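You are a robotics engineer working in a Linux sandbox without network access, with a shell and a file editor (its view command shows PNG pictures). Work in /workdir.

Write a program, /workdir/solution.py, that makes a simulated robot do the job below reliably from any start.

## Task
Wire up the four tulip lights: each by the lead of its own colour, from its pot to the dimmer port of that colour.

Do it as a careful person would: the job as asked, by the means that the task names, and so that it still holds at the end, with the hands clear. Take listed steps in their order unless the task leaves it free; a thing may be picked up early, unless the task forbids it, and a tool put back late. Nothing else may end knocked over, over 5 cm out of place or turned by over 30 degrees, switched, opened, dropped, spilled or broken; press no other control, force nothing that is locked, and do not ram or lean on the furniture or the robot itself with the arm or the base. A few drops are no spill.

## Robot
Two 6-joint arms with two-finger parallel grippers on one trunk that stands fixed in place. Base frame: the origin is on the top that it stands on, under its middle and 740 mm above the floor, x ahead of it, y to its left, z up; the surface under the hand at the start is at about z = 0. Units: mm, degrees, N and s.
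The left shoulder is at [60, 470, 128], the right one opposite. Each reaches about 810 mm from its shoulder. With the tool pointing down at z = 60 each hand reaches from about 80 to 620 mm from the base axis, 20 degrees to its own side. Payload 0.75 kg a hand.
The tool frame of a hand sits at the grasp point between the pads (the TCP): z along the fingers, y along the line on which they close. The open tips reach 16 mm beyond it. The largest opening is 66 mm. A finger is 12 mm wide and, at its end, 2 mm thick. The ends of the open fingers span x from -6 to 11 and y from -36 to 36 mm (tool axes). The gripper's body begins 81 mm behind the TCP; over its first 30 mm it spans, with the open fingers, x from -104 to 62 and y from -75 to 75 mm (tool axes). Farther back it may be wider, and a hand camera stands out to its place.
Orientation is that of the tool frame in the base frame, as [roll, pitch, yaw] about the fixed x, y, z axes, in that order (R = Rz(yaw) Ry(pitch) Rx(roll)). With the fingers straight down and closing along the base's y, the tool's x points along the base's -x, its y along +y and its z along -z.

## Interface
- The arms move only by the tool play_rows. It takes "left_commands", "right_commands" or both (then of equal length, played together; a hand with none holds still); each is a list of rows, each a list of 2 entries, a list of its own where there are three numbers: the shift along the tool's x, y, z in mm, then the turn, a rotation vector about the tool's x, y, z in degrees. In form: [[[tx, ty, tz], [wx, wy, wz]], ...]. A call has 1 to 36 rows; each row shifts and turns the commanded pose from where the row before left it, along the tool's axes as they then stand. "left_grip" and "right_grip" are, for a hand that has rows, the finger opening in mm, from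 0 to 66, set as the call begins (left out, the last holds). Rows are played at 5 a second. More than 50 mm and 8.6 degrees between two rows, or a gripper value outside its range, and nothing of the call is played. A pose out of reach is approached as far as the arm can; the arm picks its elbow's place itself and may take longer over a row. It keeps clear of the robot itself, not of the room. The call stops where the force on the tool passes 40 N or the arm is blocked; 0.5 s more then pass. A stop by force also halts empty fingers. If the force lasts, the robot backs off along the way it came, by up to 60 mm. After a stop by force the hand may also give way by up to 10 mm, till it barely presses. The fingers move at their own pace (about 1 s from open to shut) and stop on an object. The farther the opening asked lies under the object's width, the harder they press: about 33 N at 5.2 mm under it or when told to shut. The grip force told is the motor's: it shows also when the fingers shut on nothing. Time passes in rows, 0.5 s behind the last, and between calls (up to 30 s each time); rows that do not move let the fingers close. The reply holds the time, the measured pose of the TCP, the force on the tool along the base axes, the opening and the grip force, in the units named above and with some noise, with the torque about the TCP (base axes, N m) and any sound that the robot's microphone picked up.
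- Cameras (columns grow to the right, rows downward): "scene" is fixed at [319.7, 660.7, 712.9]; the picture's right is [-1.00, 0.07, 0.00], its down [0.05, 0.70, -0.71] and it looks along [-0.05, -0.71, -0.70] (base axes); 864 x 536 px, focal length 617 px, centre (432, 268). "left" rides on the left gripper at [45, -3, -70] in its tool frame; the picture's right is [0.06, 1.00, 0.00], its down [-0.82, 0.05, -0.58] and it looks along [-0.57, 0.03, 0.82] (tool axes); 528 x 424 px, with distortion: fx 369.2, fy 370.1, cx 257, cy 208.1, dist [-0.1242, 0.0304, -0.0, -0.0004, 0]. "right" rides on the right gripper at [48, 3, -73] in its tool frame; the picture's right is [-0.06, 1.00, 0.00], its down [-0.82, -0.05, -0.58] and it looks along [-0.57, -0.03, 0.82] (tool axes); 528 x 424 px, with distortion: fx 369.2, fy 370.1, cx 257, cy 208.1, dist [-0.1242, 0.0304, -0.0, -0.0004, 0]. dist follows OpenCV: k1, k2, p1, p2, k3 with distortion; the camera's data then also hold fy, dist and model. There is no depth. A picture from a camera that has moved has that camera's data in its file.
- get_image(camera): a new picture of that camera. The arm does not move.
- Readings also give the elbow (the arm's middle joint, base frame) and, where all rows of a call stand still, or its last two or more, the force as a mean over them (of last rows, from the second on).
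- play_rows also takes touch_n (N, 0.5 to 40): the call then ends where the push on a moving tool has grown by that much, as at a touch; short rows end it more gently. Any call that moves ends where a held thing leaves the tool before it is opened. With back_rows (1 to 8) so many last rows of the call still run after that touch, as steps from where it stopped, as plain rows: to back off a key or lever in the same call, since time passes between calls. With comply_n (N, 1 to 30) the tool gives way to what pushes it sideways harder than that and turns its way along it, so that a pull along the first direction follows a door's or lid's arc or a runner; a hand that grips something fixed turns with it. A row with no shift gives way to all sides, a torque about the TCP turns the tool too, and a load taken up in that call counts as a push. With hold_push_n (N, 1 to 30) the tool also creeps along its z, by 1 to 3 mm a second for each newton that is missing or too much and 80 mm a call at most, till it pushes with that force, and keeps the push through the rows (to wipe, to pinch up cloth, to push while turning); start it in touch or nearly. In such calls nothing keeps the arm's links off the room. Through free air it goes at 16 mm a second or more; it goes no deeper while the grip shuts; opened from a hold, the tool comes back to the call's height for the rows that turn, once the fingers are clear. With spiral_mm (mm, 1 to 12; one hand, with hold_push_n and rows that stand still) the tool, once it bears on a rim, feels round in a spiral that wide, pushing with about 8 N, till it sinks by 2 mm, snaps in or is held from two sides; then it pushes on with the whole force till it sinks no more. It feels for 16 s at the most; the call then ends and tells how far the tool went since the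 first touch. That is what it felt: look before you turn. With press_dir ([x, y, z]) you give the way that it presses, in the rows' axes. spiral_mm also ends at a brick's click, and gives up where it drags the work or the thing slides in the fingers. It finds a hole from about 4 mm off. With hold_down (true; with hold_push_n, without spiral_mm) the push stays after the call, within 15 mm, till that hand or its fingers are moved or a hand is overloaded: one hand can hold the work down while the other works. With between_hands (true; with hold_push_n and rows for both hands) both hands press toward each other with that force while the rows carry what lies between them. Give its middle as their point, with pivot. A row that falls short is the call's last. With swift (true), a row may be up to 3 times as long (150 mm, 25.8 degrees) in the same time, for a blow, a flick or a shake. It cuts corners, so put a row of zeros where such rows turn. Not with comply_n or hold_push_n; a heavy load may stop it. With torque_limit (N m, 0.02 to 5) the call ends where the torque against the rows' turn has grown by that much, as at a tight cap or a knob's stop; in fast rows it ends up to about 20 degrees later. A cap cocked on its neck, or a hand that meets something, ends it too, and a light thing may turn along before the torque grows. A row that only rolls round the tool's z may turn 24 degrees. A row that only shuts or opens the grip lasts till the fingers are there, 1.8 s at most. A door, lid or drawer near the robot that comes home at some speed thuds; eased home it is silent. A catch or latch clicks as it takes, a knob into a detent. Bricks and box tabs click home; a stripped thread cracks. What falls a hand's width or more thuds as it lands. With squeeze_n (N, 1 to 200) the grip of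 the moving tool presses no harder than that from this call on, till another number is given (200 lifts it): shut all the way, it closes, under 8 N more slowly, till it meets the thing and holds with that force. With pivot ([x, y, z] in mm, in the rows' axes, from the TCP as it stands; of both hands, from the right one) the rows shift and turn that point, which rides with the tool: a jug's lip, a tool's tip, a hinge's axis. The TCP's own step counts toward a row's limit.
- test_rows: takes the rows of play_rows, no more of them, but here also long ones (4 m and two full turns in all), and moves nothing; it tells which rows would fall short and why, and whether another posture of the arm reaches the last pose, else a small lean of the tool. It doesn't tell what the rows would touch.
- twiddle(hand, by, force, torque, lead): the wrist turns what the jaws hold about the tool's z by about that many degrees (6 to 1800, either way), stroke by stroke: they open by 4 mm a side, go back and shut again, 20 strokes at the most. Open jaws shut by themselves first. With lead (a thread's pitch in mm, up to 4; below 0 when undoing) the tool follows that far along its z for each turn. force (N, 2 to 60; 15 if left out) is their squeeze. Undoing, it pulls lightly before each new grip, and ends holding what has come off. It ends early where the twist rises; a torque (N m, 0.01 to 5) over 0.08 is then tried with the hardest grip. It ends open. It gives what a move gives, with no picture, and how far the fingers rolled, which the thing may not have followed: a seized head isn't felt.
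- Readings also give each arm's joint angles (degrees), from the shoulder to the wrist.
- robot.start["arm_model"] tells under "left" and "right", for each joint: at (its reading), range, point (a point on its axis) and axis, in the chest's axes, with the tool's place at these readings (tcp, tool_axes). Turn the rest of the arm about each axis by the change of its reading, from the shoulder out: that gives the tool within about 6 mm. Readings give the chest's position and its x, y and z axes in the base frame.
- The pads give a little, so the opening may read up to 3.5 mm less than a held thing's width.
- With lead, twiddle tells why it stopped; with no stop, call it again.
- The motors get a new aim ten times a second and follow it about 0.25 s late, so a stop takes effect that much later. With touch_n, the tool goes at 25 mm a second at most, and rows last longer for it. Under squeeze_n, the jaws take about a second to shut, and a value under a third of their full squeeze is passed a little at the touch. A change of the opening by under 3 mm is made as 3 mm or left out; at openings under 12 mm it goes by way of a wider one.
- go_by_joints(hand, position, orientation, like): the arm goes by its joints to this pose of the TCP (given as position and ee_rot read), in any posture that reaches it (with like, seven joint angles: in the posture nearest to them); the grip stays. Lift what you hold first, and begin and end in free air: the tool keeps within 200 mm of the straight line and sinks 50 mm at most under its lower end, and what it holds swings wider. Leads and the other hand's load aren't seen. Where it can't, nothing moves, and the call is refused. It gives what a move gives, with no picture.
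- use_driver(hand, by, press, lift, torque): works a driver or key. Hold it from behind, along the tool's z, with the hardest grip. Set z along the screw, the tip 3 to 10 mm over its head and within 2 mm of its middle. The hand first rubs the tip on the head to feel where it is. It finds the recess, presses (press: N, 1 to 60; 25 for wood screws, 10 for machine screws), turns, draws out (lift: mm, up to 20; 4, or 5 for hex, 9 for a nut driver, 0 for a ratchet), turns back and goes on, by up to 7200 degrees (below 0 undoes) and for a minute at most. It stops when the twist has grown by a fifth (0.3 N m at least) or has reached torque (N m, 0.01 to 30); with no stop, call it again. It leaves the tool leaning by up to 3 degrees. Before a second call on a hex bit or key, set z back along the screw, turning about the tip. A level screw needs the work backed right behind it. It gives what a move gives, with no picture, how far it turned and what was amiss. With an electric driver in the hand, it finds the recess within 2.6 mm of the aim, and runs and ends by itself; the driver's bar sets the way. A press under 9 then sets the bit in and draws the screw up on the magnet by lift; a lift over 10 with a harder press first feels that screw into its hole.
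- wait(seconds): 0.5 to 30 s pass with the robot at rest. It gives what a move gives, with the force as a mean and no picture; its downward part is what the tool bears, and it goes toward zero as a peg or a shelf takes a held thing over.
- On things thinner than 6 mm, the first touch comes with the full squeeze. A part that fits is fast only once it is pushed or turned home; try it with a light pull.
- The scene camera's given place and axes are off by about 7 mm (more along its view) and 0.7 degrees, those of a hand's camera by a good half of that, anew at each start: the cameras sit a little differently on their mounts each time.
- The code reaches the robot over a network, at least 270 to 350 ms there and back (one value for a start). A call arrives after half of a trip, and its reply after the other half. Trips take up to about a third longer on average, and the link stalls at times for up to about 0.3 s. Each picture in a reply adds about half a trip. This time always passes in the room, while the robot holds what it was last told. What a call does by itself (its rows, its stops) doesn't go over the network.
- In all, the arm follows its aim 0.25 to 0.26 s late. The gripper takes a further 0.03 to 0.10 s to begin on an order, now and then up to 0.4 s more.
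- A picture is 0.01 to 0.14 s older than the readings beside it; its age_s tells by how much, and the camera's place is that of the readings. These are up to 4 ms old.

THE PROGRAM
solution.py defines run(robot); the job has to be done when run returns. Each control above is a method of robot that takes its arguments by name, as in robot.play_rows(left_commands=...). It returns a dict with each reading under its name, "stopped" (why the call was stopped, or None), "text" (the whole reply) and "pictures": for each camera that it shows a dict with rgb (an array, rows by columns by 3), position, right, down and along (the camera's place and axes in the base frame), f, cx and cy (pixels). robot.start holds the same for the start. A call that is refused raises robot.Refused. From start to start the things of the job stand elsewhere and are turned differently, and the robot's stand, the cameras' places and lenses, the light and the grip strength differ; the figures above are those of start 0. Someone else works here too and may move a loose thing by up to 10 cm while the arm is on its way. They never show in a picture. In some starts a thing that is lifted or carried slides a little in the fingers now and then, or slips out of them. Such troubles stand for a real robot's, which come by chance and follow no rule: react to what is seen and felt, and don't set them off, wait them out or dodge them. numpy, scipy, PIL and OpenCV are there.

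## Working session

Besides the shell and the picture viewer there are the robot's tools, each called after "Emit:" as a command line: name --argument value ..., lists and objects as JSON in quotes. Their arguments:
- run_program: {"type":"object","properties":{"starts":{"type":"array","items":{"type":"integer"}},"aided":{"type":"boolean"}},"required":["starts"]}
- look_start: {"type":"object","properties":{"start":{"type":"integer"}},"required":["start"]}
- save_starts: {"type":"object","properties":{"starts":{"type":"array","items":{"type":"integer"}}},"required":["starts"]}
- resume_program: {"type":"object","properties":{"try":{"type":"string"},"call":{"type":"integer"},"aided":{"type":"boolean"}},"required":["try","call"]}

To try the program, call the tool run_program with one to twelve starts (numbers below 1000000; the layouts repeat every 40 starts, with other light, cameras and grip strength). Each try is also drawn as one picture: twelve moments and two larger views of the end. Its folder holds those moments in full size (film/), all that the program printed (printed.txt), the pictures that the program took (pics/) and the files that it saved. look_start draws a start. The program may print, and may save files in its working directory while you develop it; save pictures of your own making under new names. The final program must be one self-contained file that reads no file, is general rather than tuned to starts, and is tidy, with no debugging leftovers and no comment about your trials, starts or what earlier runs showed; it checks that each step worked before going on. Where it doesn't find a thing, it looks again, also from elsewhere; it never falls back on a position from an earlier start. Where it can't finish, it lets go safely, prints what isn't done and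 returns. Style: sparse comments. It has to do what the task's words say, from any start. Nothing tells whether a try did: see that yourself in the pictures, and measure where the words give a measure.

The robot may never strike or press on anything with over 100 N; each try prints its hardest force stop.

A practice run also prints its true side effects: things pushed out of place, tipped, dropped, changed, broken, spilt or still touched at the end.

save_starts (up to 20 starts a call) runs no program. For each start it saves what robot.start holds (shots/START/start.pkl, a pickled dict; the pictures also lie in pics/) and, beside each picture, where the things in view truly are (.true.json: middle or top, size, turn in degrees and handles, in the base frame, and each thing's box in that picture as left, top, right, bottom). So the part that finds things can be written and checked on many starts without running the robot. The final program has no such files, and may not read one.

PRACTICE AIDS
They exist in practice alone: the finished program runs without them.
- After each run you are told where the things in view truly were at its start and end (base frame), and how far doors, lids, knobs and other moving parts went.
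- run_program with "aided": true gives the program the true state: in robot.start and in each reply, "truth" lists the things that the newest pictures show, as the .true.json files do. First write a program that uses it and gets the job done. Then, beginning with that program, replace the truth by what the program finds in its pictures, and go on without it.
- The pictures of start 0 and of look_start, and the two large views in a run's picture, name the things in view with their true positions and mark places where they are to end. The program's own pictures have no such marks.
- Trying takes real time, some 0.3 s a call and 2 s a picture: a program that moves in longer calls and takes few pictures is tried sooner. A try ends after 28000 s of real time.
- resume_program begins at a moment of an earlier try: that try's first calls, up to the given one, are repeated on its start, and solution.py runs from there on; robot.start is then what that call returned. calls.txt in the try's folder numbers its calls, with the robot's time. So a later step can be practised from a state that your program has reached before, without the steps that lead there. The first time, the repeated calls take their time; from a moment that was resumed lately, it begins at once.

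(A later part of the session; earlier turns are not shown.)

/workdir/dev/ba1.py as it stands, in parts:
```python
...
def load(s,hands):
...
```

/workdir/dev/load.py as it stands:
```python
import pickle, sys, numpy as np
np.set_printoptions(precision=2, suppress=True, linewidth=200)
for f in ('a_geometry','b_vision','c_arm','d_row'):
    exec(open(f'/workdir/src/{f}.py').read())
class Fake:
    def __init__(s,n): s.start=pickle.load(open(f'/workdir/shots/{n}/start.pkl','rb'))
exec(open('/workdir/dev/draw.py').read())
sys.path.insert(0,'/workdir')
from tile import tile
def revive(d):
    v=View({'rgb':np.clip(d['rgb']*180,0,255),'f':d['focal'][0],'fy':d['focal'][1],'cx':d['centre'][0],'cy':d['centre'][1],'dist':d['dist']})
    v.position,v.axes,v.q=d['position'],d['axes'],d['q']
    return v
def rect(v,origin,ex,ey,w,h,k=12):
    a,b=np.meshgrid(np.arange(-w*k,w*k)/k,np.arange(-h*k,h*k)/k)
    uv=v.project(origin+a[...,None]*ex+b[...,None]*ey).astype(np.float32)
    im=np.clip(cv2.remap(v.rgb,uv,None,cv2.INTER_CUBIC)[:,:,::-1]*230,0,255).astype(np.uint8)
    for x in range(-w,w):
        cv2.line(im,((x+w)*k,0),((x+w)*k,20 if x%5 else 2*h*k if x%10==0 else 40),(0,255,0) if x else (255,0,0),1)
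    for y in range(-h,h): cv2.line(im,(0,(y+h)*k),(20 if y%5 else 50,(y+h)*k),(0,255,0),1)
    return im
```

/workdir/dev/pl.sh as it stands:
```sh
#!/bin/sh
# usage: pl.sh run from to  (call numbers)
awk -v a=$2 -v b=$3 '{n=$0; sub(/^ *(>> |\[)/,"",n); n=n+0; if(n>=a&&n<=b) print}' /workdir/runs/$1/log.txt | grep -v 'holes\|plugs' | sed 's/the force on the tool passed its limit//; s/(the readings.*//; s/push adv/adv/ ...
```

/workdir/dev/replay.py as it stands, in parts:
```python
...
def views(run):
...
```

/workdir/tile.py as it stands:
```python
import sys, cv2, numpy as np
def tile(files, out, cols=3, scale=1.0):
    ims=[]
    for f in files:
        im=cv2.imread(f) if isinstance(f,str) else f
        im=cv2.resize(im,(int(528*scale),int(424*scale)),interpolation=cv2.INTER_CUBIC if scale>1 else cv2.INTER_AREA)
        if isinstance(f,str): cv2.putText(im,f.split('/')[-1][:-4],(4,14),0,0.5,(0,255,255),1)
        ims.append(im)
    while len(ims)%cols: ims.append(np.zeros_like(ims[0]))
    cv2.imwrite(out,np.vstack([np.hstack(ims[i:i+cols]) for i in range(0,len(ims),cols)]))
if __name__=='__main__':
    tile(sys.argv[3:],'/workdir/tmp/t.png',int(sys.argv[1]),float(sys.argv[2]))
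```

```bash
cd /workdir && sh dev/pl.sh 027_start5 150 233 170 | grep -v ' adv ' | head -40; echo; cat runs/027_start11/log.txt | head -20 | cut -c1-200; ls runs/027_start11
```

```text
[150 v40] held [-0.2 0.2 -4.5] 29.0 gap 12.4 | [-14.2 63. 45.4] h0.5 r-0.5 s0.83 T[-5.7 -0.9 -4.2] h0 r-1
[153 v41] seated 2 [-14.6 62.7 45.1] h0.5 r-0.7 s0.82 T[-5.3 -0.6 -3.9] h0 r-1
[153 v41] === connect 5 [-114.4 14.6 6.9] h-19.3 r-0.7 s0.91 0.02881994930592325
[160 v44] examined [-112.9 16.5 7. ] h-11.6 r-0.3 s0.51 T[ 1.3 -0.7 1.7] h-22 r0
[160 v44] pick right Held(colour='white', middle=array([ 0.85, 0. , -4.53]), tilt=30)
[164 v44] approach 0.26
[167 v44] gap 13.0
 >> 172 stopped in row 6 (right hand): the held thing left the tool; the commanded pose is now the measured one
[172 v44] connect STOPPED stopped in row 6 (right hand): the held thing left the tool; the commanded pose is now the measured one
[172 v44] recover
[174 v44] search
[179 v46] === connect 0 [-49.8 211.4 6.8] h28.7 r-1.7 s0.93 0.0
[181 v47] examined [-50.3 211.3 6.7] h31.0 r0.0 s0.91 T[-5.4 -0.9 -3.9] h31 r0
[181 v47] pick left Held(colour='red', middle=array([ 0.85, 0. , -4.53]), tilt=30)
[186 v47] approach 1.06
[189 v47] gap 12.6
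[190 v48] held [ 0.6 0.2 -4.7] 29.8 gap 12.6 | [-50.9 212.5 6.3] h31.3 r0.3 s0.78 T[-5.8 -1.1 -3.4] h31 r0
[194 v49] mouth 0 [-0.13 -0.21]
[194 v49] held [ 0.3 0.2 -4.4] 29.3 gap 12.6 | [-44.9 249.3 43.9] h0.2 r0.4 s0.90 T[-5.8 0.1 -2.9] h0 r0
[199 v49] approach 0.33
[200 v50] held [ 0.4 0.2 -4.5] 29.1 gap 12.6 | [-25.4 249.6 45. ] h-0.0 r0.2 s0.88 T[-6.3 -0.1 -3.1] h0 r-1
[210 v51] held [ 0.4 0.2 -4.6] 29.2 gap 12.6 | [-16.6 249.7 45.1] h0.2 r-0.0 s0.86 T[-6.1 -0.3 -4.2] h0 r-1
 >> 211 heard: snap
[214 v51] pushed True
[215 v52] held [ 0.4 0.2 -4.6] 29.0 gap 12.6 | [-13.4 250. 45.1] h0.4 r0.1 s0.86 T[-5.3 -0.5 -4.2] h0 r-1
[218 v53] seated 0 [-13.1 250. 44.9] h0.5 r0.1 s0.89 T[-5.6 -0.6 -4. ] h0 r-1
[218 v53] === connect 7 [-143.4 -242.7 6.9] h30.4 r-0.6 s0.90 0.0
[221 v54] examined [-143.6 -242.8 7. ] h30.2 r-0.1 s0.94 T[1.2 1.2 1.3] h30 r0
[221 v54] pick right Held(colour='blue', middle=array([ 0.85, 0. , -4.53]), tilt=30)
[226 v54] approach 0.60
[229 v54] gap 12.6
[230 v55] held [ 1.2 -0.1 -5.5] 30.7 gap 12.6 | [-145.8 -241.9 7.6] h30.7 r-0.7 s0.80 T[2.4 1.3 0.8] h31 r0
[231 v55] connect STOPPED there is no clear way
[231 v55] recover
[231 v55] lay [-130. -240. 7.] h30.7 r0.0 s0.00 
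[232 v55] search
[232 v55] search STOPPED there is no clear way
[232 v55] recover
[232 v55] search
[232 v55] search STOPPED there is no clear way

[9 v1] prepare STOPPED out of reach
[9 v1] recover
[9 v1] END home 0 grip 0.1 !9:out of reach
calls.txt
film
film.png
log.txt
pics
printed.txt
solution.py
start.pkl
v000_get_bearings.jpg
v001_get_bearings.jpg
views.pkl
```

```bash
cd /workdir && sh dev/pl.sh 027_start9 108 265 170 | grep -v ' adv ' | grep -v '^\[\(1[5-9][0-9]\|2[0-4][0-9]\) '; ls runs/027_start9 | sed -n 30,50p | tr '\n' ' '
```

```text
[110 v31] seated 2 [-13.2 63. 45.3] h0.6 r-0.3 s0.79 T[ 9.8 -0.1 -0.8] h0 r0
[110 v31] === connect 5 [-78. 3.4 7.2] h-1.2 r-0.1 s0.88 0.0
[117 v34] examined [-50.3 29.9 10.9] h-50.5 r-14.7 s0.92 T[-3.7 -0.7 -1.8] h-51 r-14
[120 v35] examined [-49.6 29.7 10.9] h-50.7 r-15.0 s0.93 T[10.3 0.9 -1.8] h-51 r-14
[120 v35] pick left Held(colour='white', middle=array([-4.35, 0. , -1.53]), tilt=30)
[124 v35] approach 0.78
[129 v35] gap 0.0
[129 v35] connect STOPPED a white plug was missed
[129 v35] recover
 >> 130 left hand out of reach, approached as far as the arm can: row 1 (row 1: the arm can't take that pose from this
[131 v35] search
[133 v36] === connect 0 [-71.6 283.7 6.8] h-13.1 r-0.3 s0.88 0.0
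[135 v37] examined [-72.2 284.1 6.7] h-13.3 r-0.2 s0.92 T[7.7 0.5 0.1] h-13 r0
[135 v37] pick left Held(colour='red', middle=array([ 0.85, 0. , -4.53]), tilt=30)
[143 v37] connect STOPPED the hand is held off its way
[143 v37] recover
[145 v37] search
[147 v37] search STOPPED the hand did not get where it was sent
[147 v37] recover
[147 v37] search
[149 v38] === connect 7 [-146.2 -225.4 6.9] h-14.0 r-0.3 s0.95 0.0
 >> 176 heard: snap
 >> 217 heard: snap
 >> 250 heard: snap
[252 v60] pushed True
[253 v61] held [ 0.3 -0.1 -4.5] 29.3 gap 12.5 | [ -13.3 -154.9 45.3] h0.1 r-0.1 s0.86 T[-4.9 -0.9 -1.2] h0 r0
[256 v62] seated 6 [ -13. -154.9 44.9] h0.2 r-0.3 s0.90 T[-5.2 -0.9 -0.8] h0 r0
[256 v62] === connect 5 [-23.7 59. 6.9] h-26.4 r-0.7 s0.71 213.90827231137598
[259 v63] examined [-24. 57.3 6.9] h-10.1 r-1.3 s0.78 T[6.6 1.2 0.9] h-11 r-4
[259 v63] pick left Held(colour='white', middle=array([-8.56, 0. , 1.72]), tilt=35)
 >> 263 stopped in row 6 (left hand): at 44 N 
[263 v63] connect STOPPED stopped in row 6 (left hand): at 44 N 
[263 v63] recover
[265 v63] search
v021_finish.jpg v022_look_at_examine.jpg v023_feel_take.jpg v024_line_up.jpg v025_feel_line_up.jpg v026_feel_push.jpg v027_feel_push.jpg v028_feel_push.jpg v029_feel_push.jpg v030_feel_finish.jpg v031_finish.jpg v032_look_at_examine.jpg v033_look_at_examine.jpg v034_look_at_examine.jpg v035_look_at_examine.jpg v036_look_at_search.jpg v037_look_at_examine.jpg v038_look_at_search.jpg v039_look_at_examine.jpg v040_feel_take.jpg v041_line_up.jpg 
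```

```bash
cd /workdir/runs && python3 ../tile.py 3 1 027_start9/v03[2345]* 027_start5/v04[2-5]* 027_start11/v001* 2>&1 | tail -1; grep 'stopped\|out of reach' 027_start9/log.txt | head -3 | cut -c1-250; python3 - <<'E'
import pickle, numpy as np
np.set_printoptions(precision=1, suppress=True, linewidth=200)
V, log, moves, fingers, states = pickle.load(open('027_start9/views.pkl','rb'))
for i,(n,k,r) in enumerate(log):
    if n=='play_rows' and 120<=i+1<=147: print(i+1, k.get('left_grip'), len(k.get('left_commands',[])), r['left_finger_gap'], r['left_position'], r['left_ee_rot'], np.array(r['left_ft_force']).round(), np.array(r['left_joint angles']).round())
print(log[129][2]['text'][:400])
E
```

```text
   >> 130 left hand out of reach, approached as far as the arm can: row 1 (row 1: the arm can't take that pose from this
   >> 263 stopped in row 6 (left hand): the force on the tool passed its limit at 44 N (the readings are from after the 
[263 v63] connect STOPPED stopped in row 6 (left hand): the force on the tool passed its limit at 44 N (the readings are from after the stop); the commanded pose is now the measured one
121 2.0 2 2.7 [310.3, 46.0, 86.4] [-179.1, 21.4, 131.8] [1. 2. 3.] [61. 18.  0. 97. -5. 45. 16.]
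122 None 4 2.7 [328.2, 16.7, 80.0] [-178.0, 33.0, 131.5] [-0.  2.  4.] [ 61.  19.   0.  99. -10.  29.  20.]
123 None 9 2.7 [337.2, 5.6, 45.5] [-178.3, 33.3, 131.4] [ 1. -2.  6.] [ 61.  25.   0.  98. -12.  25.  21.]
124 None 6 2.7 [336.3, 5.9, 44.8] [-177.8, 33.3, 131.4] [ 1. -2.  6.] [ 61.  25.   0.  98. -11.  24.  20.]
125 22.0 2 21.4 [333.4, 6.4, 41.8] [-177.5, 32.7, 132.1] [-3.  1.  5.] [ 61.  25.   0.  98. -11.  25.  21.]
126 None 5 21.5 [335.1, 2.8, 38.8] [-177.2, 34.0, 132.0] [-4.  2. 19.] [ 61.  26.   0.  99. -12.  22.  22.]
127 None 4 21.4 [335.9, 1.9, 38.7] [-177.1, 35.0, 132.0] [-6.  4. 23.] [ 61.  26.   0.  99. -13.  21.  23.]
128 None 4 21.2 [336.0, 1.7, 38.6] [-177.2, 35.0, 131.5] [-8.  7. 25.] [ 61.  26.   0.  99. -12.  21.  22.]
129 0 2 0.0 [335.3, 5.2, 25.3] [-177.6, 33.3, 131.7] [-6.  6. 17.] [ 61.  27.   0.  99. -13.  21.  22.]
130 22.0 2 21.5 [332.1, 2.8, 25.8] [-177.5, 33.4, 131.4] [-1. -4.  1.] [ 62.  27.   0.  99. -13.  21.  23.]
131 None 7 22.0 [304.3, 26.3, 50.8] [-177.6, 35.7, 130.8] [  7. -12.  -6.] [ 64.  18.   0. 108. -19.  19.  29.]
132 66.0 11 65.6 [226.2, 184.3, 94.0] [-175.7, 24.9, 156.7] [  6. -10.  -2.] [ 68. -11.   0. 133. -23.  39.  59.]
134 66.0 7 65.6 [296.5, 265.1, 39.9] [-175.0, 21.8, 169.0] [1. 0. 6.] [ 46.  -6.   0. 140. -18.  26.  49.]
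136 2.0 2 1.8 [295.7, 265.0, 37.9] [-175.0, 21.8, 168.4] [-2.  2.  1.] [ 46.  -6.   0. 141. -18.  26.  49.]
137 None 4 1.8 [304.5, 264.1, 54.8] [-175.1, 32.2, 169.4] [ 9. -8. -4.] [ 50. -10.   0. 144. -44.  23.  76.]
138 None 6 1.8 [318.9, 244.7, 33.1] [-172.4, 33.6, 169.4] [-13.   8.  16.] [ 49.  -2.   0. 143. -62.  16.  93.]
139 None 8 1.7 [319.4, 243.3, 33.8] [-172.6, 33.6, 169.4] [-6.  6.  6.] [ 49.  -2.   0. 143. -61.  16.  92.]
140 None 8 1.8 [318.8, 244.3, 38.1] [-172.5, 33.6, 169.9] [-6.  5.  4.] [ 49.  -3.   0. 142. -58.  17.  90.]
141 None 7 1.8 [319.3, 246.3, 42.8] [-172.4, 34.2, 170.2] [-5.  4.  4.] [ 49.  -4.   0. 143. -58.  17.  90.]
142 None 7 1.8 [319.3, 247.2, 43.0] [-172.7, 34.1, 170.2] [-5.  5.  4.] [ 49.  -4.   0. 143. -57.  18.  89.]
143 None 6 1.8 [319.1, 244.5, 44.7] [-172.2, 34.3, 170.0] [-3.  3.  4.] [ 49.  -4.   0. 142. -57.  17.  89.]
144 22.0 2 21.8 [319.6, 244.3, 44.8] [-172.2, 34.5, 170.1] [-0.  1.  3.] [ 49.  -4.   0. 142. -58.  17.  90.]
145 None 7 21.8 [294.0, 246.7, 78.4] [-168.1, 38.6, 173.2] [ 8. -8. -4.] [ 55. -14.   0. 147. -59.  22.  95.]
146 66.0 8 65.7 [217.3, 159.9, 181.7] [-174.8, 3.3, 172.2] [-4.  9. -5.] [ 63.  -5.   0. 105.   0.  74.  55.]
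time_s: 241.4
left_position: [332.1, 2.8, 25.8]
left_ee_rot: [-177.5, 33.4, 131.4]
left_ft_force: [-0.9, -3.6, 0.9]
left_mean force: [-0.74, -3.64, 0.52]
left_torque: [0.33, 0.0, 0.1]
left_finger_gap: 21.5
left_grasp_force: 0.0
left_joint angles: [61.5, 26.8, 0.0, 99.2, -12.7, 21.2, 22.6]
left_elbow: [150.2, 304.2, 368.8]
left hand out of reach, approached as far as the arm can: row 1 (row 1: the 
```

View /workdir/tmp/t.png

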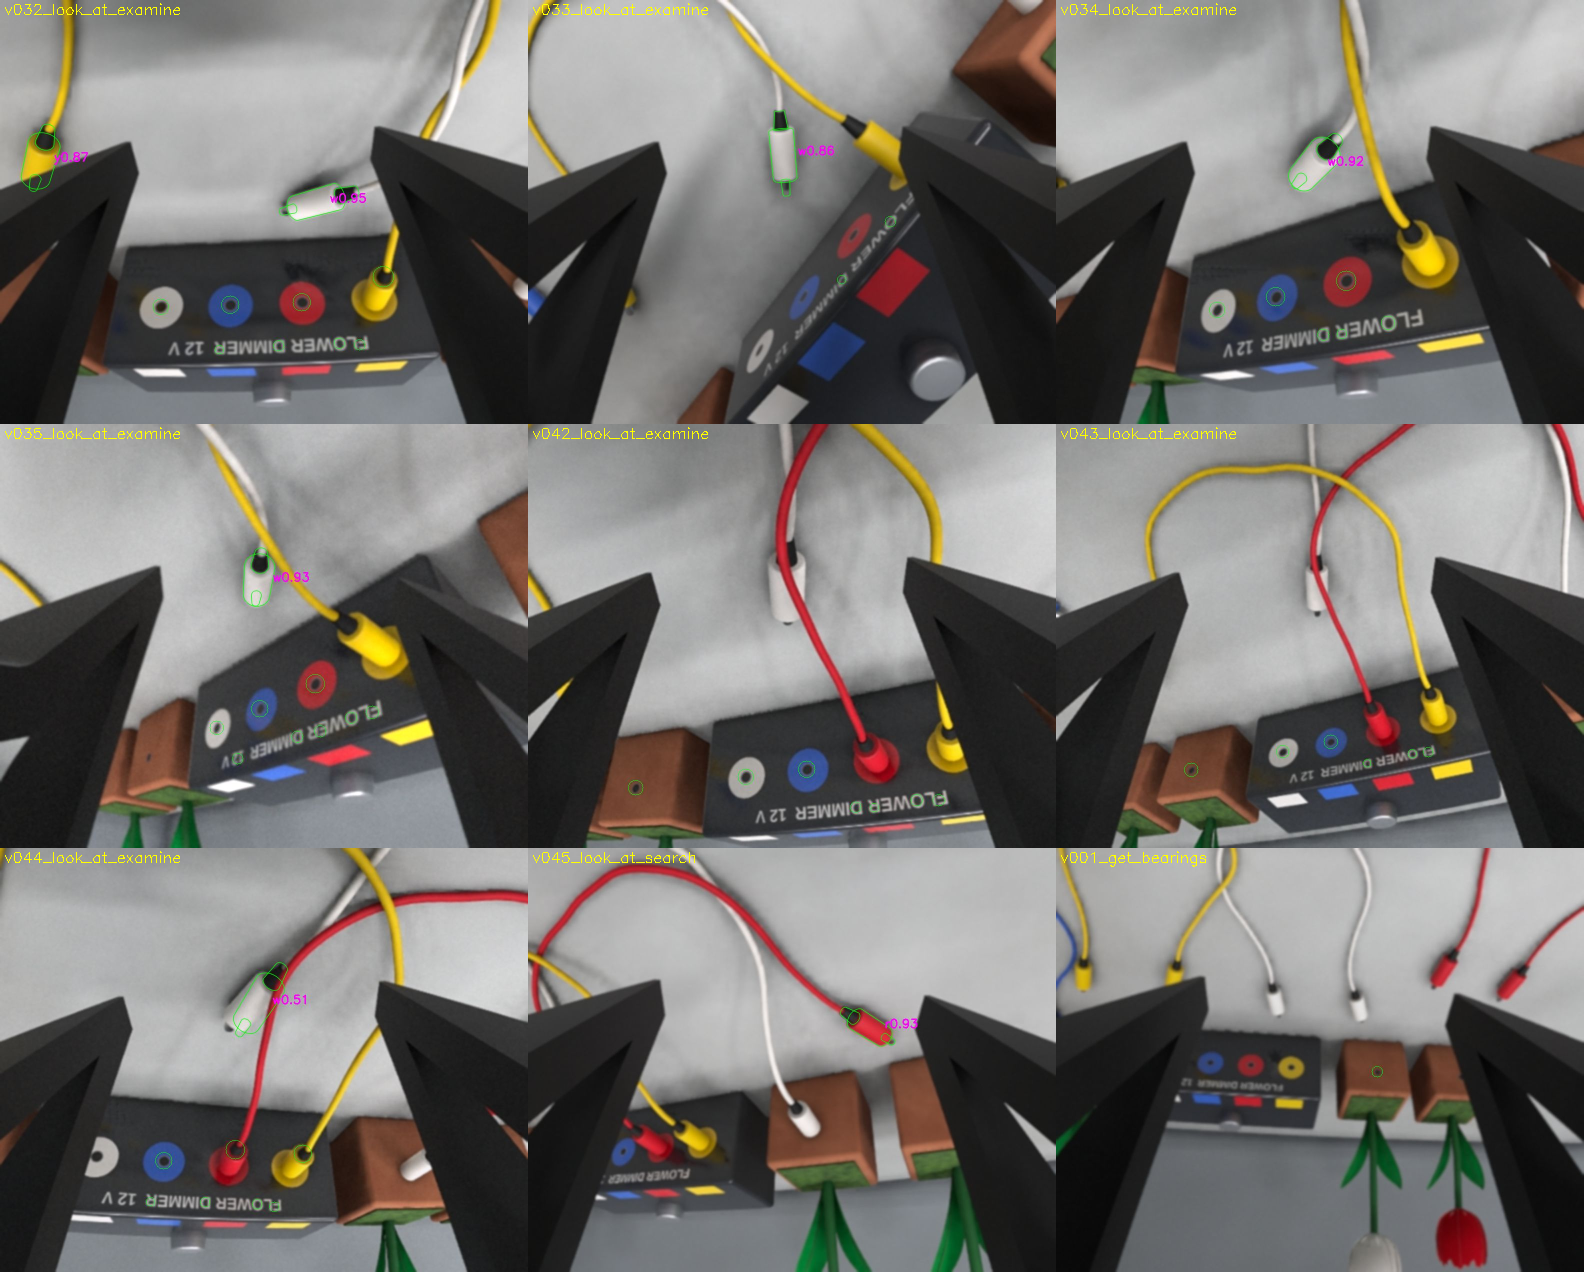

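```bash
cd /workdir && sh dev/pl.sh 027_start12 95 112 150 | grep -v ' adv \|held'; echo ..; sh dev/pl.sh 027_start12 290 385 150 | grep -v ' adv \|held \[\|approach'; echo; sh dev/pl.sh 027_start13 104 135 150; python3 - <<'E'
import pickle
V, log, moves, fingers, states = pickle.load(open('runs/027_start9/views.pkl','rb'))
print(log[129][2]['text'][390:])
print(log[129][2].keys())
E
```

```text
[96 v23] seated 3 [-13.4 20.9 45. ] h0.4 r-0.2 s0.81 T[ 2.8 1.4 -0.1] h0 r0
[96 v23] === connect 1 [-41.7 127.3 6.9] h-9.0 r-0.6 s0.92 0.0
[106 v28] connect STOPPED a white plug is not where it was seen
[106 v28] recover
[106 v28] search
..
[293 v75] examined [-44.1 -18.9 7.1] h13.2 r-0.6 s0.91 T[3.2 0.5 1.3] h6 r-3
[293 v75] pick left Held(colour='white', middle=array([ 0.45, 0. , -4.59]), tilt=35)
 >> 304 stopped in row 1 (left hand): at 41 N 
[304 v75] connect STOPPED stopped in row 1 (left hand): at 41 N 
[304 v75] recover
[304 v75] search
[306 v75] search STOPPED the hand did not get where it was sent
[306 v75] recover
[306 v75] === connect 2 [-45.1 74.5 6.8] h52.5 r0.1 s0.89 60.27358185490679
[308 v75] connect STOPPED the hand did not get where it was sent
[308 v75] recover
[308 v75] search
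[324 v82] === connect 2 [-45. 74.2 6.7] h49.2 r-1.6 s0.89 36.319534022130995
[326 v83] examined [-45. 74.7 6.8] h53.0 r-0.5 s0.92 T[ 2.1 -0.2 0.8] h52 r0
[326 v83] pick left Held(colour='yellow', middle=array([ 1.85, 0. , -4.22]), tilt=17)
[333 v83] gap 12.6
[338 v85] mouth 2 [-0.03 -0.04]
[343 v87] mouth 2 [-0.28 0.04]
[350 v89] mouth 2 [-0.2 -0.01]
 >> 370 heard: snap
[372 v93] pushed True
[376 v95] seated 2 [-13.2 62.9 45. ] h0.5 r-0.1 s0.94 T[2.2 0.7 0.6] h0 r0
[376 v95] === connect 1 [-41. -18.6 6.9] h11.0 r-0.1 s0.52 81.0164632235346
[378 v96] examined [-58.6 -19.8 7.1] h0.3 r0.4 s0.84 T[1.7 0.3 0.5] h1 r0
[378 v96] pick left Held(colour='white', middle=array([ 0.85, 0. , -4.53]), tilt=30)

[107 v28] approach 0.22
[110 v28] gap 12.5
[111 v29] held [ 0.3 0. -5.1] 30.6 gap 12.5 | [ -99.8 -146.4 7.4] h20.1 r-0.5 s0.84 T[-1.2 0.3 0.4] h20 r0
[115 v30] mouth 4 [0.14 0.13]
[115 v30] held [ 0.1 -0. -4.8] 30.3 gap 12.5 | [-42.7 -20.9 43.7] h0.1 r0.0 s0.93 T[-1.5 -0.2 0.1] h0 r0
[118 v30] approach 0.47
[119 v31] held [ 0.2 0. -5. ] 30.4 gap 12.5 | [-25.9 -20.5 45.1] h-0.2 r-0.1 s0.92 T[-1.4 0.4 0.8] h0 r0
[120 v31] adv 0.0 F 0.0 lift 0.0 at [-21.5 -19.7 42.1] [ -7. -13. 0.] 
[121 v31] adv 1.7 F 0.0 lift 0.0 at [-20.3 -19. 43.4] [ -8. -14. 0.] 
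[122 v31] adv 2.8 F 0.0 lift 0.0 at [-20.3 -18.8 43.4] [ -8. -14. 0.] 
[123 v31] adv 2.8 F 3.0 lift 0.0 at [-20.3 -18.8 43.2] [ -7. -12. 0.] 
[124 v31] adv 2.9 F 6.0 lift 0.0 at [-20.3 -18.5 43. ] [-2. 0. 4.] 
[125 v31] adv 2.9 F 10.0 lift 0.0 at [-20.3 -18.1 42.9] [-10. -8. 2.] 
[126 v32] held [ 0.2 0. -5. ] 30.4 gap 12.5 | [-23. -18.3 47.1] h-0.3 r-0.3 s0.90 T[-1.2 0.2 0.7] h-1 r0
[127 v32] adv 2.9 F 14.0 lift -0.2 at [-20.2 -18. 42.6] [-15. -12. 2.] 
[128 v33] held [ 0.2 0. -5. ] 30.5 gap 12.5 | [-22.8 -18.1 46.8] h-0.4 r-0.4 s0.92 T[-1.4 -0. 0.1] h-1 r0
[129 v33] pushed False
[130 v34] held [ 0.2 0. -5. ] 30.5 gap 12.5 | [-22.7 -18. 46.8] h-0.5 r-0.4 s0.92 T[-1.5 -0.1 0. ] h-1 r0
[130 v34] connect STOPPED a plug did not find its hole
[130 v34] recover
[131 v34] lay [-110. -140. 7.] h-0.4 r0.0 s0.00 
[135 v34] === connect 0 [-65.9 267.6 6.8] h-0.6 r-0.7 s0.99 0.0
ow 1: the arm can't take that pose from this posture; short by 0.0 mm and 4.0 degrees)
right_position: [321.8, -401.4, 307.6]
right_ee_rot: [-179.7, 0.3, 177.2]
right_ft_force: [-3.1, 0.0, -1.6]
right_mean force: [-2.48, -0.45, -1.02]
right_torque: [0.03, -0.02, 0.0]
right_finger_gap: 66.0
right_grasp_force: 0.0
right_joint angles: [14.9, -15.1, 0.0, 90.8, -0.4, 104.1, 17.6]
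right_elbow: [39.8, -475.0, 433.0]
left joints allow a turn about the tool's z of: [200.0, -150.0]
chest position: [0.0, -0.0, 127.9]
chest axes: [[1.0, 0.0, 0.0], [0.0, 1.0, 0.0], [0.0, 0.0, 1.0]]
dict_keys(['stopped', 'text', 'time_s', 'left_position', 'left_ee_rot', 'left_ft_force', 'left_mean force', 'left_torque', 'left_finger_gap', 'left_grasp_force', 'left_joint angles', 'left_elbow', 'left hand out of reach, approached as far as the arm can', 'right_position', 'right_ee_rot', 'right_ft_force', 'right_mean force', 'right_torque', 'right_finger_gap', 'right_grasp_force', 'right_joint angles', 'right_elbow', "left joints allow a turn about the tool's z of", 'chest position', 'chest axes', 'truth'])
```

```bash
cd /workdir && cat > dev/calls.py <<'E'
import pickle, numpy as np, sys
np.set_printoptions(precision=1, suppress=True, linewidth=200)
V, log, moves, fingers, states = pickle.load(open(f'/workdir/runs/{sys.argv[1]}/views.pkl','rb'))
a,b,s=int(sys.argv[2]),int(sys.argv[3]),sys.argv[4]
tags={m[2]:m[1] for m in moves}
for i,(n,k,r) in enumerate(log):
    if n!='get_image' and a<=i+1<=b: print(i+1, tags.get(i+1,n), k.get(s+'_grip',''), len(k.get(s+'_commands',[])), r[s+'_finger_gap'], np.array(r[s+'_position']).round().astype(int), np.array(r[s+'_ee_rot']).round().astype(int), np.array(r[s+'_ft_force']).round().astype(int), np.array(r[s+'_joint angles']).round().astype(int)[[0,1,3,4,5,6]], (r['stopped'] or '')[:50])
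E
python3 dev/calls.py 027_start12 293 312 left; cd runs; python3 ../tile.py 3 1 027_start12/v02[457]* 027_start12/v07[456]* 027_start12/v08[23]* 027_start12/v096* 2>&1 | tail -1
```

```text
294 play_rows  36 66.0 [272   8  86] [169  31 174] [-2  7  1] [ 78  33  75 -34  76  84] 
295 follow  4 66.0 [287   4  72] [-180   36 -168] [-1  1  4] [ 77  35  75 -38  73 102] 
296 grip 2.0 2 3.1 [288   4  70] [-180   36 -168] [0 4 3] [ 77  36  75 -38  73 102] 
297 follow  1 3.1 [288   3  71] [-180   36 -168] [  4 -17  -3] [ 77  36  75 -38  73 102] 
298 follow  8 2.0 [296   1  50] [-178   36 -168] [-5 -1 17] [ 76  37  77 -39  69 103] 
299 follow  5 2.2 [297   2  48] [-178   36 -168] [-7 -4 22] [ 76  37  77 -39  68 104] 
300 follow  5 2.4 [297   2  47] [-178   36 -168] [-8 -1 23] [ 76  37  77 -39  68 104] 
301 follow  7 2.4 [297   3  46] [-178   36 -168] [-11   3  27] [ 76  37  77 -39  68 103] 
302 follow  7 2.4 [297   3  45] [-178   36 -168] [-12   2  30] [ 76  37  77 -39  68 104] 
303 follow  7 2.2 [297   4  45] [-179   36 -168] [-12   3  31] [ 76  37  77 -39  68 104] 
304 play_rows 22.0 2 20.1 [295   8  48] [-179   36 -167] [-5  0 10] [ 76  37  78 -39  69 104] stopped in row 1 (left hand): the force on the too
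305 follow 66.0 22 65.5 [344 404 285] [ 180   -2 -180] [-10   2  -8] [ 13 -11  91   0 102  14] 
306 go_by_joints  0 65.5 [344 404 285] [ 180   -2 -180] [0 0 4] [ 13 -11  91   0 102  13] 
307 follow 66.0 19 64.9 [285  68  62] [ 177    6 -128] [-8  8  5] [ 63  29  81  -5  75 116] 
308 go_by_joints  0 65.3 [285  68  62] [ 177    6 -128] [-1  1  6] [ 63  29  81  -5  75 116] 
309 follow 66.0 19 65.5 [336 403 290] [ 179   -2 -179] [-10   2  -8] [ 14 -12  91  -1 103  15] 
310 follow  0 65.5 [337 403 290] [ 179   -2 -179] [-6  2 -4] [ 14 -11  91  -1 103  15] 
312 follow  0 65.5 [338 403 290] [ 179   -2 -179] [-5  2 -4] [ 14 -11  91  -1 103  15] 
```

View /workdir/tmp/t.png

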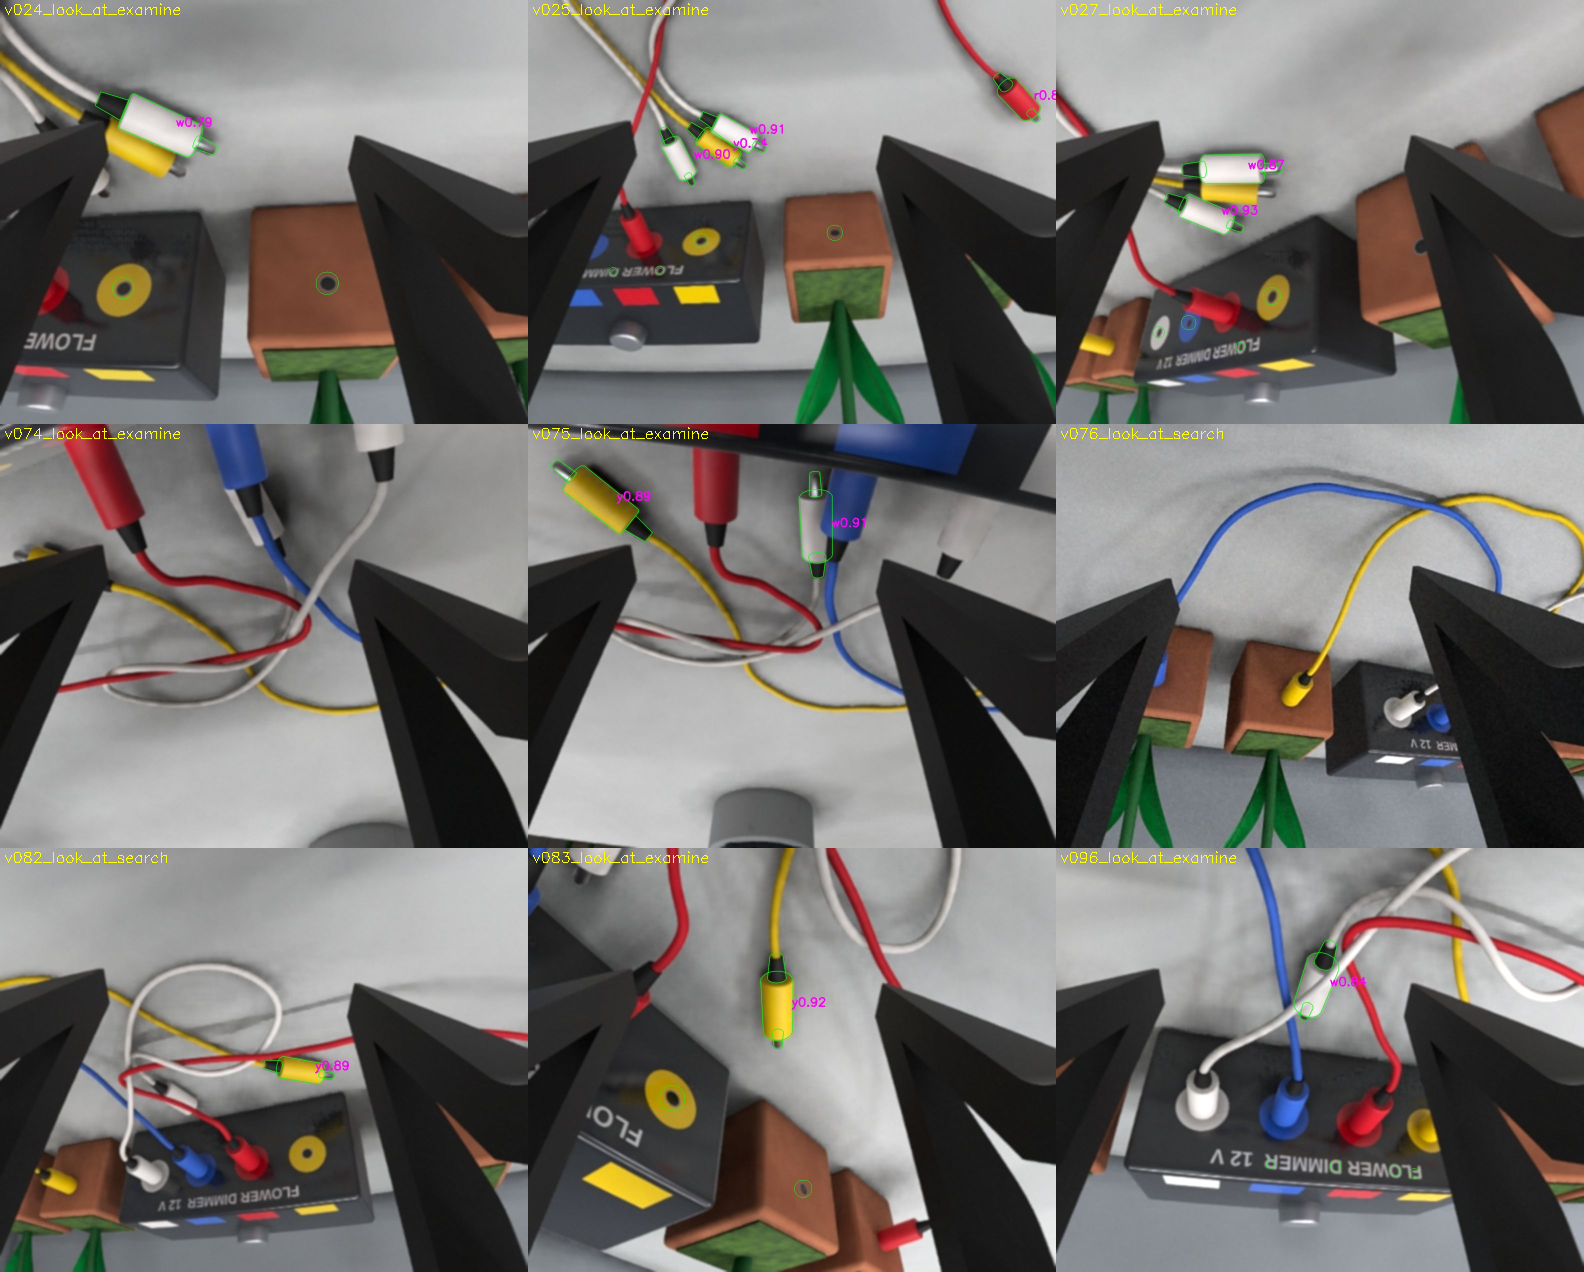

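```bash
cd /workdir && cat dev/dry.py | head -70; python3 dev/calls.py 027_start5 219 232 right
```

```text
import sys,time
exec(open('/workdir/dev/load.py').read()); exec(open('/workdir/src/e_job.py').read())
lay=pickle.load(open('tmp/lay.pkl','rb')); O=pickle.load(open('tmp/origins.pkl','rb'))
try: O.update(pickle.load(open('tmp/true_origins.pkl','rb')))
except Exception: pass
COL={0: 'red', 1: 'white', 2: 'yellow', 3: 'red', 4: 'blue', 5: 'white', 6: 'yellow', 7: 'blue'}
class DArm(Arm):
    def play(s,aims,grip=None,**k):
        s.q=s.aim=aims[-1]; s.rows=getattr(s,'rows',0)+len(aims)
        if grip is not None: s.gap=grip or 12.5
    def follow(s,path,**k): s.play(path,**k)
    def look(s): return True
    def anchor(s,a): pass
class Dry(Wiring):
    def __init__(s,n,plugs):
        super().__init__(Fake(n)); s.arms=DArm(s.robot,'left'),DArm(s.robot,'right'); s.o=O[n]; s.seen=plugs; s.story=[]
    def prepare(s):
        s.colours=COL
        for a in s.arms: a.move((s.PARK*[1,a.sign,1],attitude(0,0)))
        for a in s.arms:
            s.use(a); g=a.sign
            a.move((s.HUB*[1,g,1],attitude(0,0))); a.move((np.array([215,-20,200]),attitude(0,5))); a.errors[12:]=s.o
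            for i,(t,d,tilt,h) in enumerate((((-90, g*70, 0), 300, 0, -g*5), ((0, g*40, 45), 200, 30, 0), ((20, g*200, 100), 330, 30, 0),((-90, g*260, 0), 300, 0, -g*12), ((0, g*200, 45), 200, 28, g*8))):
                if not s.look_at(a,np.array(t,float),d,tilt,h): s.story.append(f'noview{a.side[0]}{i}')
    def examine(s,arm,plug,tilt):
        if not s.look_at(arm,plug.middle,150,tilt,plug.heading): raise Stopped('no close view')
        return plug
    def search(s,k): raise Stopped('lost')
    def feel(s,arm,view=None): return s.held.placed(*arm.pose())
    def finish(s,arm,k):
        arm.move(s.held.carried(s.seated(k).middle,0,s.best_lean(arm,k,s.held)[1])); s.filled.add(k); s.let_go(arm); s.home.add(k)
    def sight_seated(s,view,k): return s.seated(k)
    def lay(s,arm,laid): s.story.append(f'lay{laid.middle[:2]}'); super().lay(arm,laid)
    def connect(s,k,plug,coming=()):
        under=sum(s.hindrance(s.ends(c), plug) for c in COLOURS)
        if under>8: s.story.append(f'under{k}:{under:.0f}')
        if coming: s.story.append(f'shift{k}{plug.middle[:2].round()}')
        m=[p for p in s.lying(plug.colour) if p is not plug]
        if m and k in PORTS and not coming: s.story.append(f'P{k}')
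        try: super().connect(k,plug,coming)
        except Stopped as e:
            if str(e)!='lost': s.story.append(f'{k}:{e}')
            raise
find_mouth=lambda *a: None
rng=np.random.default_rng(int(sys.argv[2]) if len(sys.argv)>2 else 0)
for n in (map(int,sys.argv[3:]) if len(sys.argv)>3 else range(40)):
    t=time.time()
    P=[Plug(c,np.array([x,y,7])-O[n],h,score=1) for c,x,y,h in lay[n]]
    for p in P:
        p.middle[0]=min(p.middle[0],-24)
        if sys.argv[1]=='wild' and rng.random()<.4:
            p.middle[:2]+=rng.uniform(-70,70,2); p.middle[0]=np.clip(p.middle[0],-230,-35); p.heading=rng.uniform(-180,180)
    job=Dry(n,P); keep=[f'{p.colour[0]}{p.middle[:2].round()}{p.heading:.0f}' for p in P]
    TROUBLE=(Stopped,)
    try: job.work(); job.use(None)
    except Stopped as e: job.story.append(f'CRASH {e}')
    if len(job.home)<8 or [x for x in job.story if x[0]!='P']: print(n,O[n][:2],len(job.home),f'{time.time()-t:.0f}s',job.story, [k for k in keep if any(k[0]==COL[j][0] for j in set(range(8))-job.home)])
219 follow  0 65.9 [ 322 -398  311] [175   0 180] [-1  0  0] [ 12 -16  91   5 103  13] 
220 follow 66.0 13 65.9 [ 218 -279   66] [ 176   18 -154] [0 0 8] [ 54 -22 148  -8  37  33] 
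222 grip 2.0 2 2.6 [ 218 -279   65] [ 176   18 -154] [-1 -3  3] [ 54 -22 148  -8  37  33] 
223 follow  3 2.6 [ 241 -270   78] [ 175   31 -156] [7 8 0] [ 56 -25 151 -26  27  50] 
224 follow  9 2.6 [ 250 -264   39] [ 177   30 -154] [-1  1  7] [ 55 -14 152 -39  18  63] 
225 follow  6 2.6 [ 250 -267   37] [ 177   30 -154] [-2  1  7] [ 55 -14 152 -38  18  62] 
226 follow  6 2.6 [ 252 -267   37] [ 176   30 -155] [-2  2  6] [ 54 -14 152 -40  18  64] 
227 grip 22.0 2 21.6 [ 251 -267   37] [ 177   30 -154] [-2  2  6] [ 54 -14 152 -40  17  63] 
228 follow  5 21.5 [ 251 -268   18] [ 177   29 -155] [-7 -3 11] [ 54 -10 154 -52  14  76] 
229 grip 0 2 12.6 [ 250 -267   18] [ 177   30 -155] [-3 -2  7] [ 55 -10 154 -53  14  78] 
231 follow  9 12.6 [ 231 -274   74] [ 176   31 -154] [  2   3 -11] [ 58 -26 152 -27  28  52] 
232 grip 22.0 2 22.6 [ 231 -273   75] [ 176   31 -154] [  2   4 -10] [ 58 -26 152 -27  28  52] 
```

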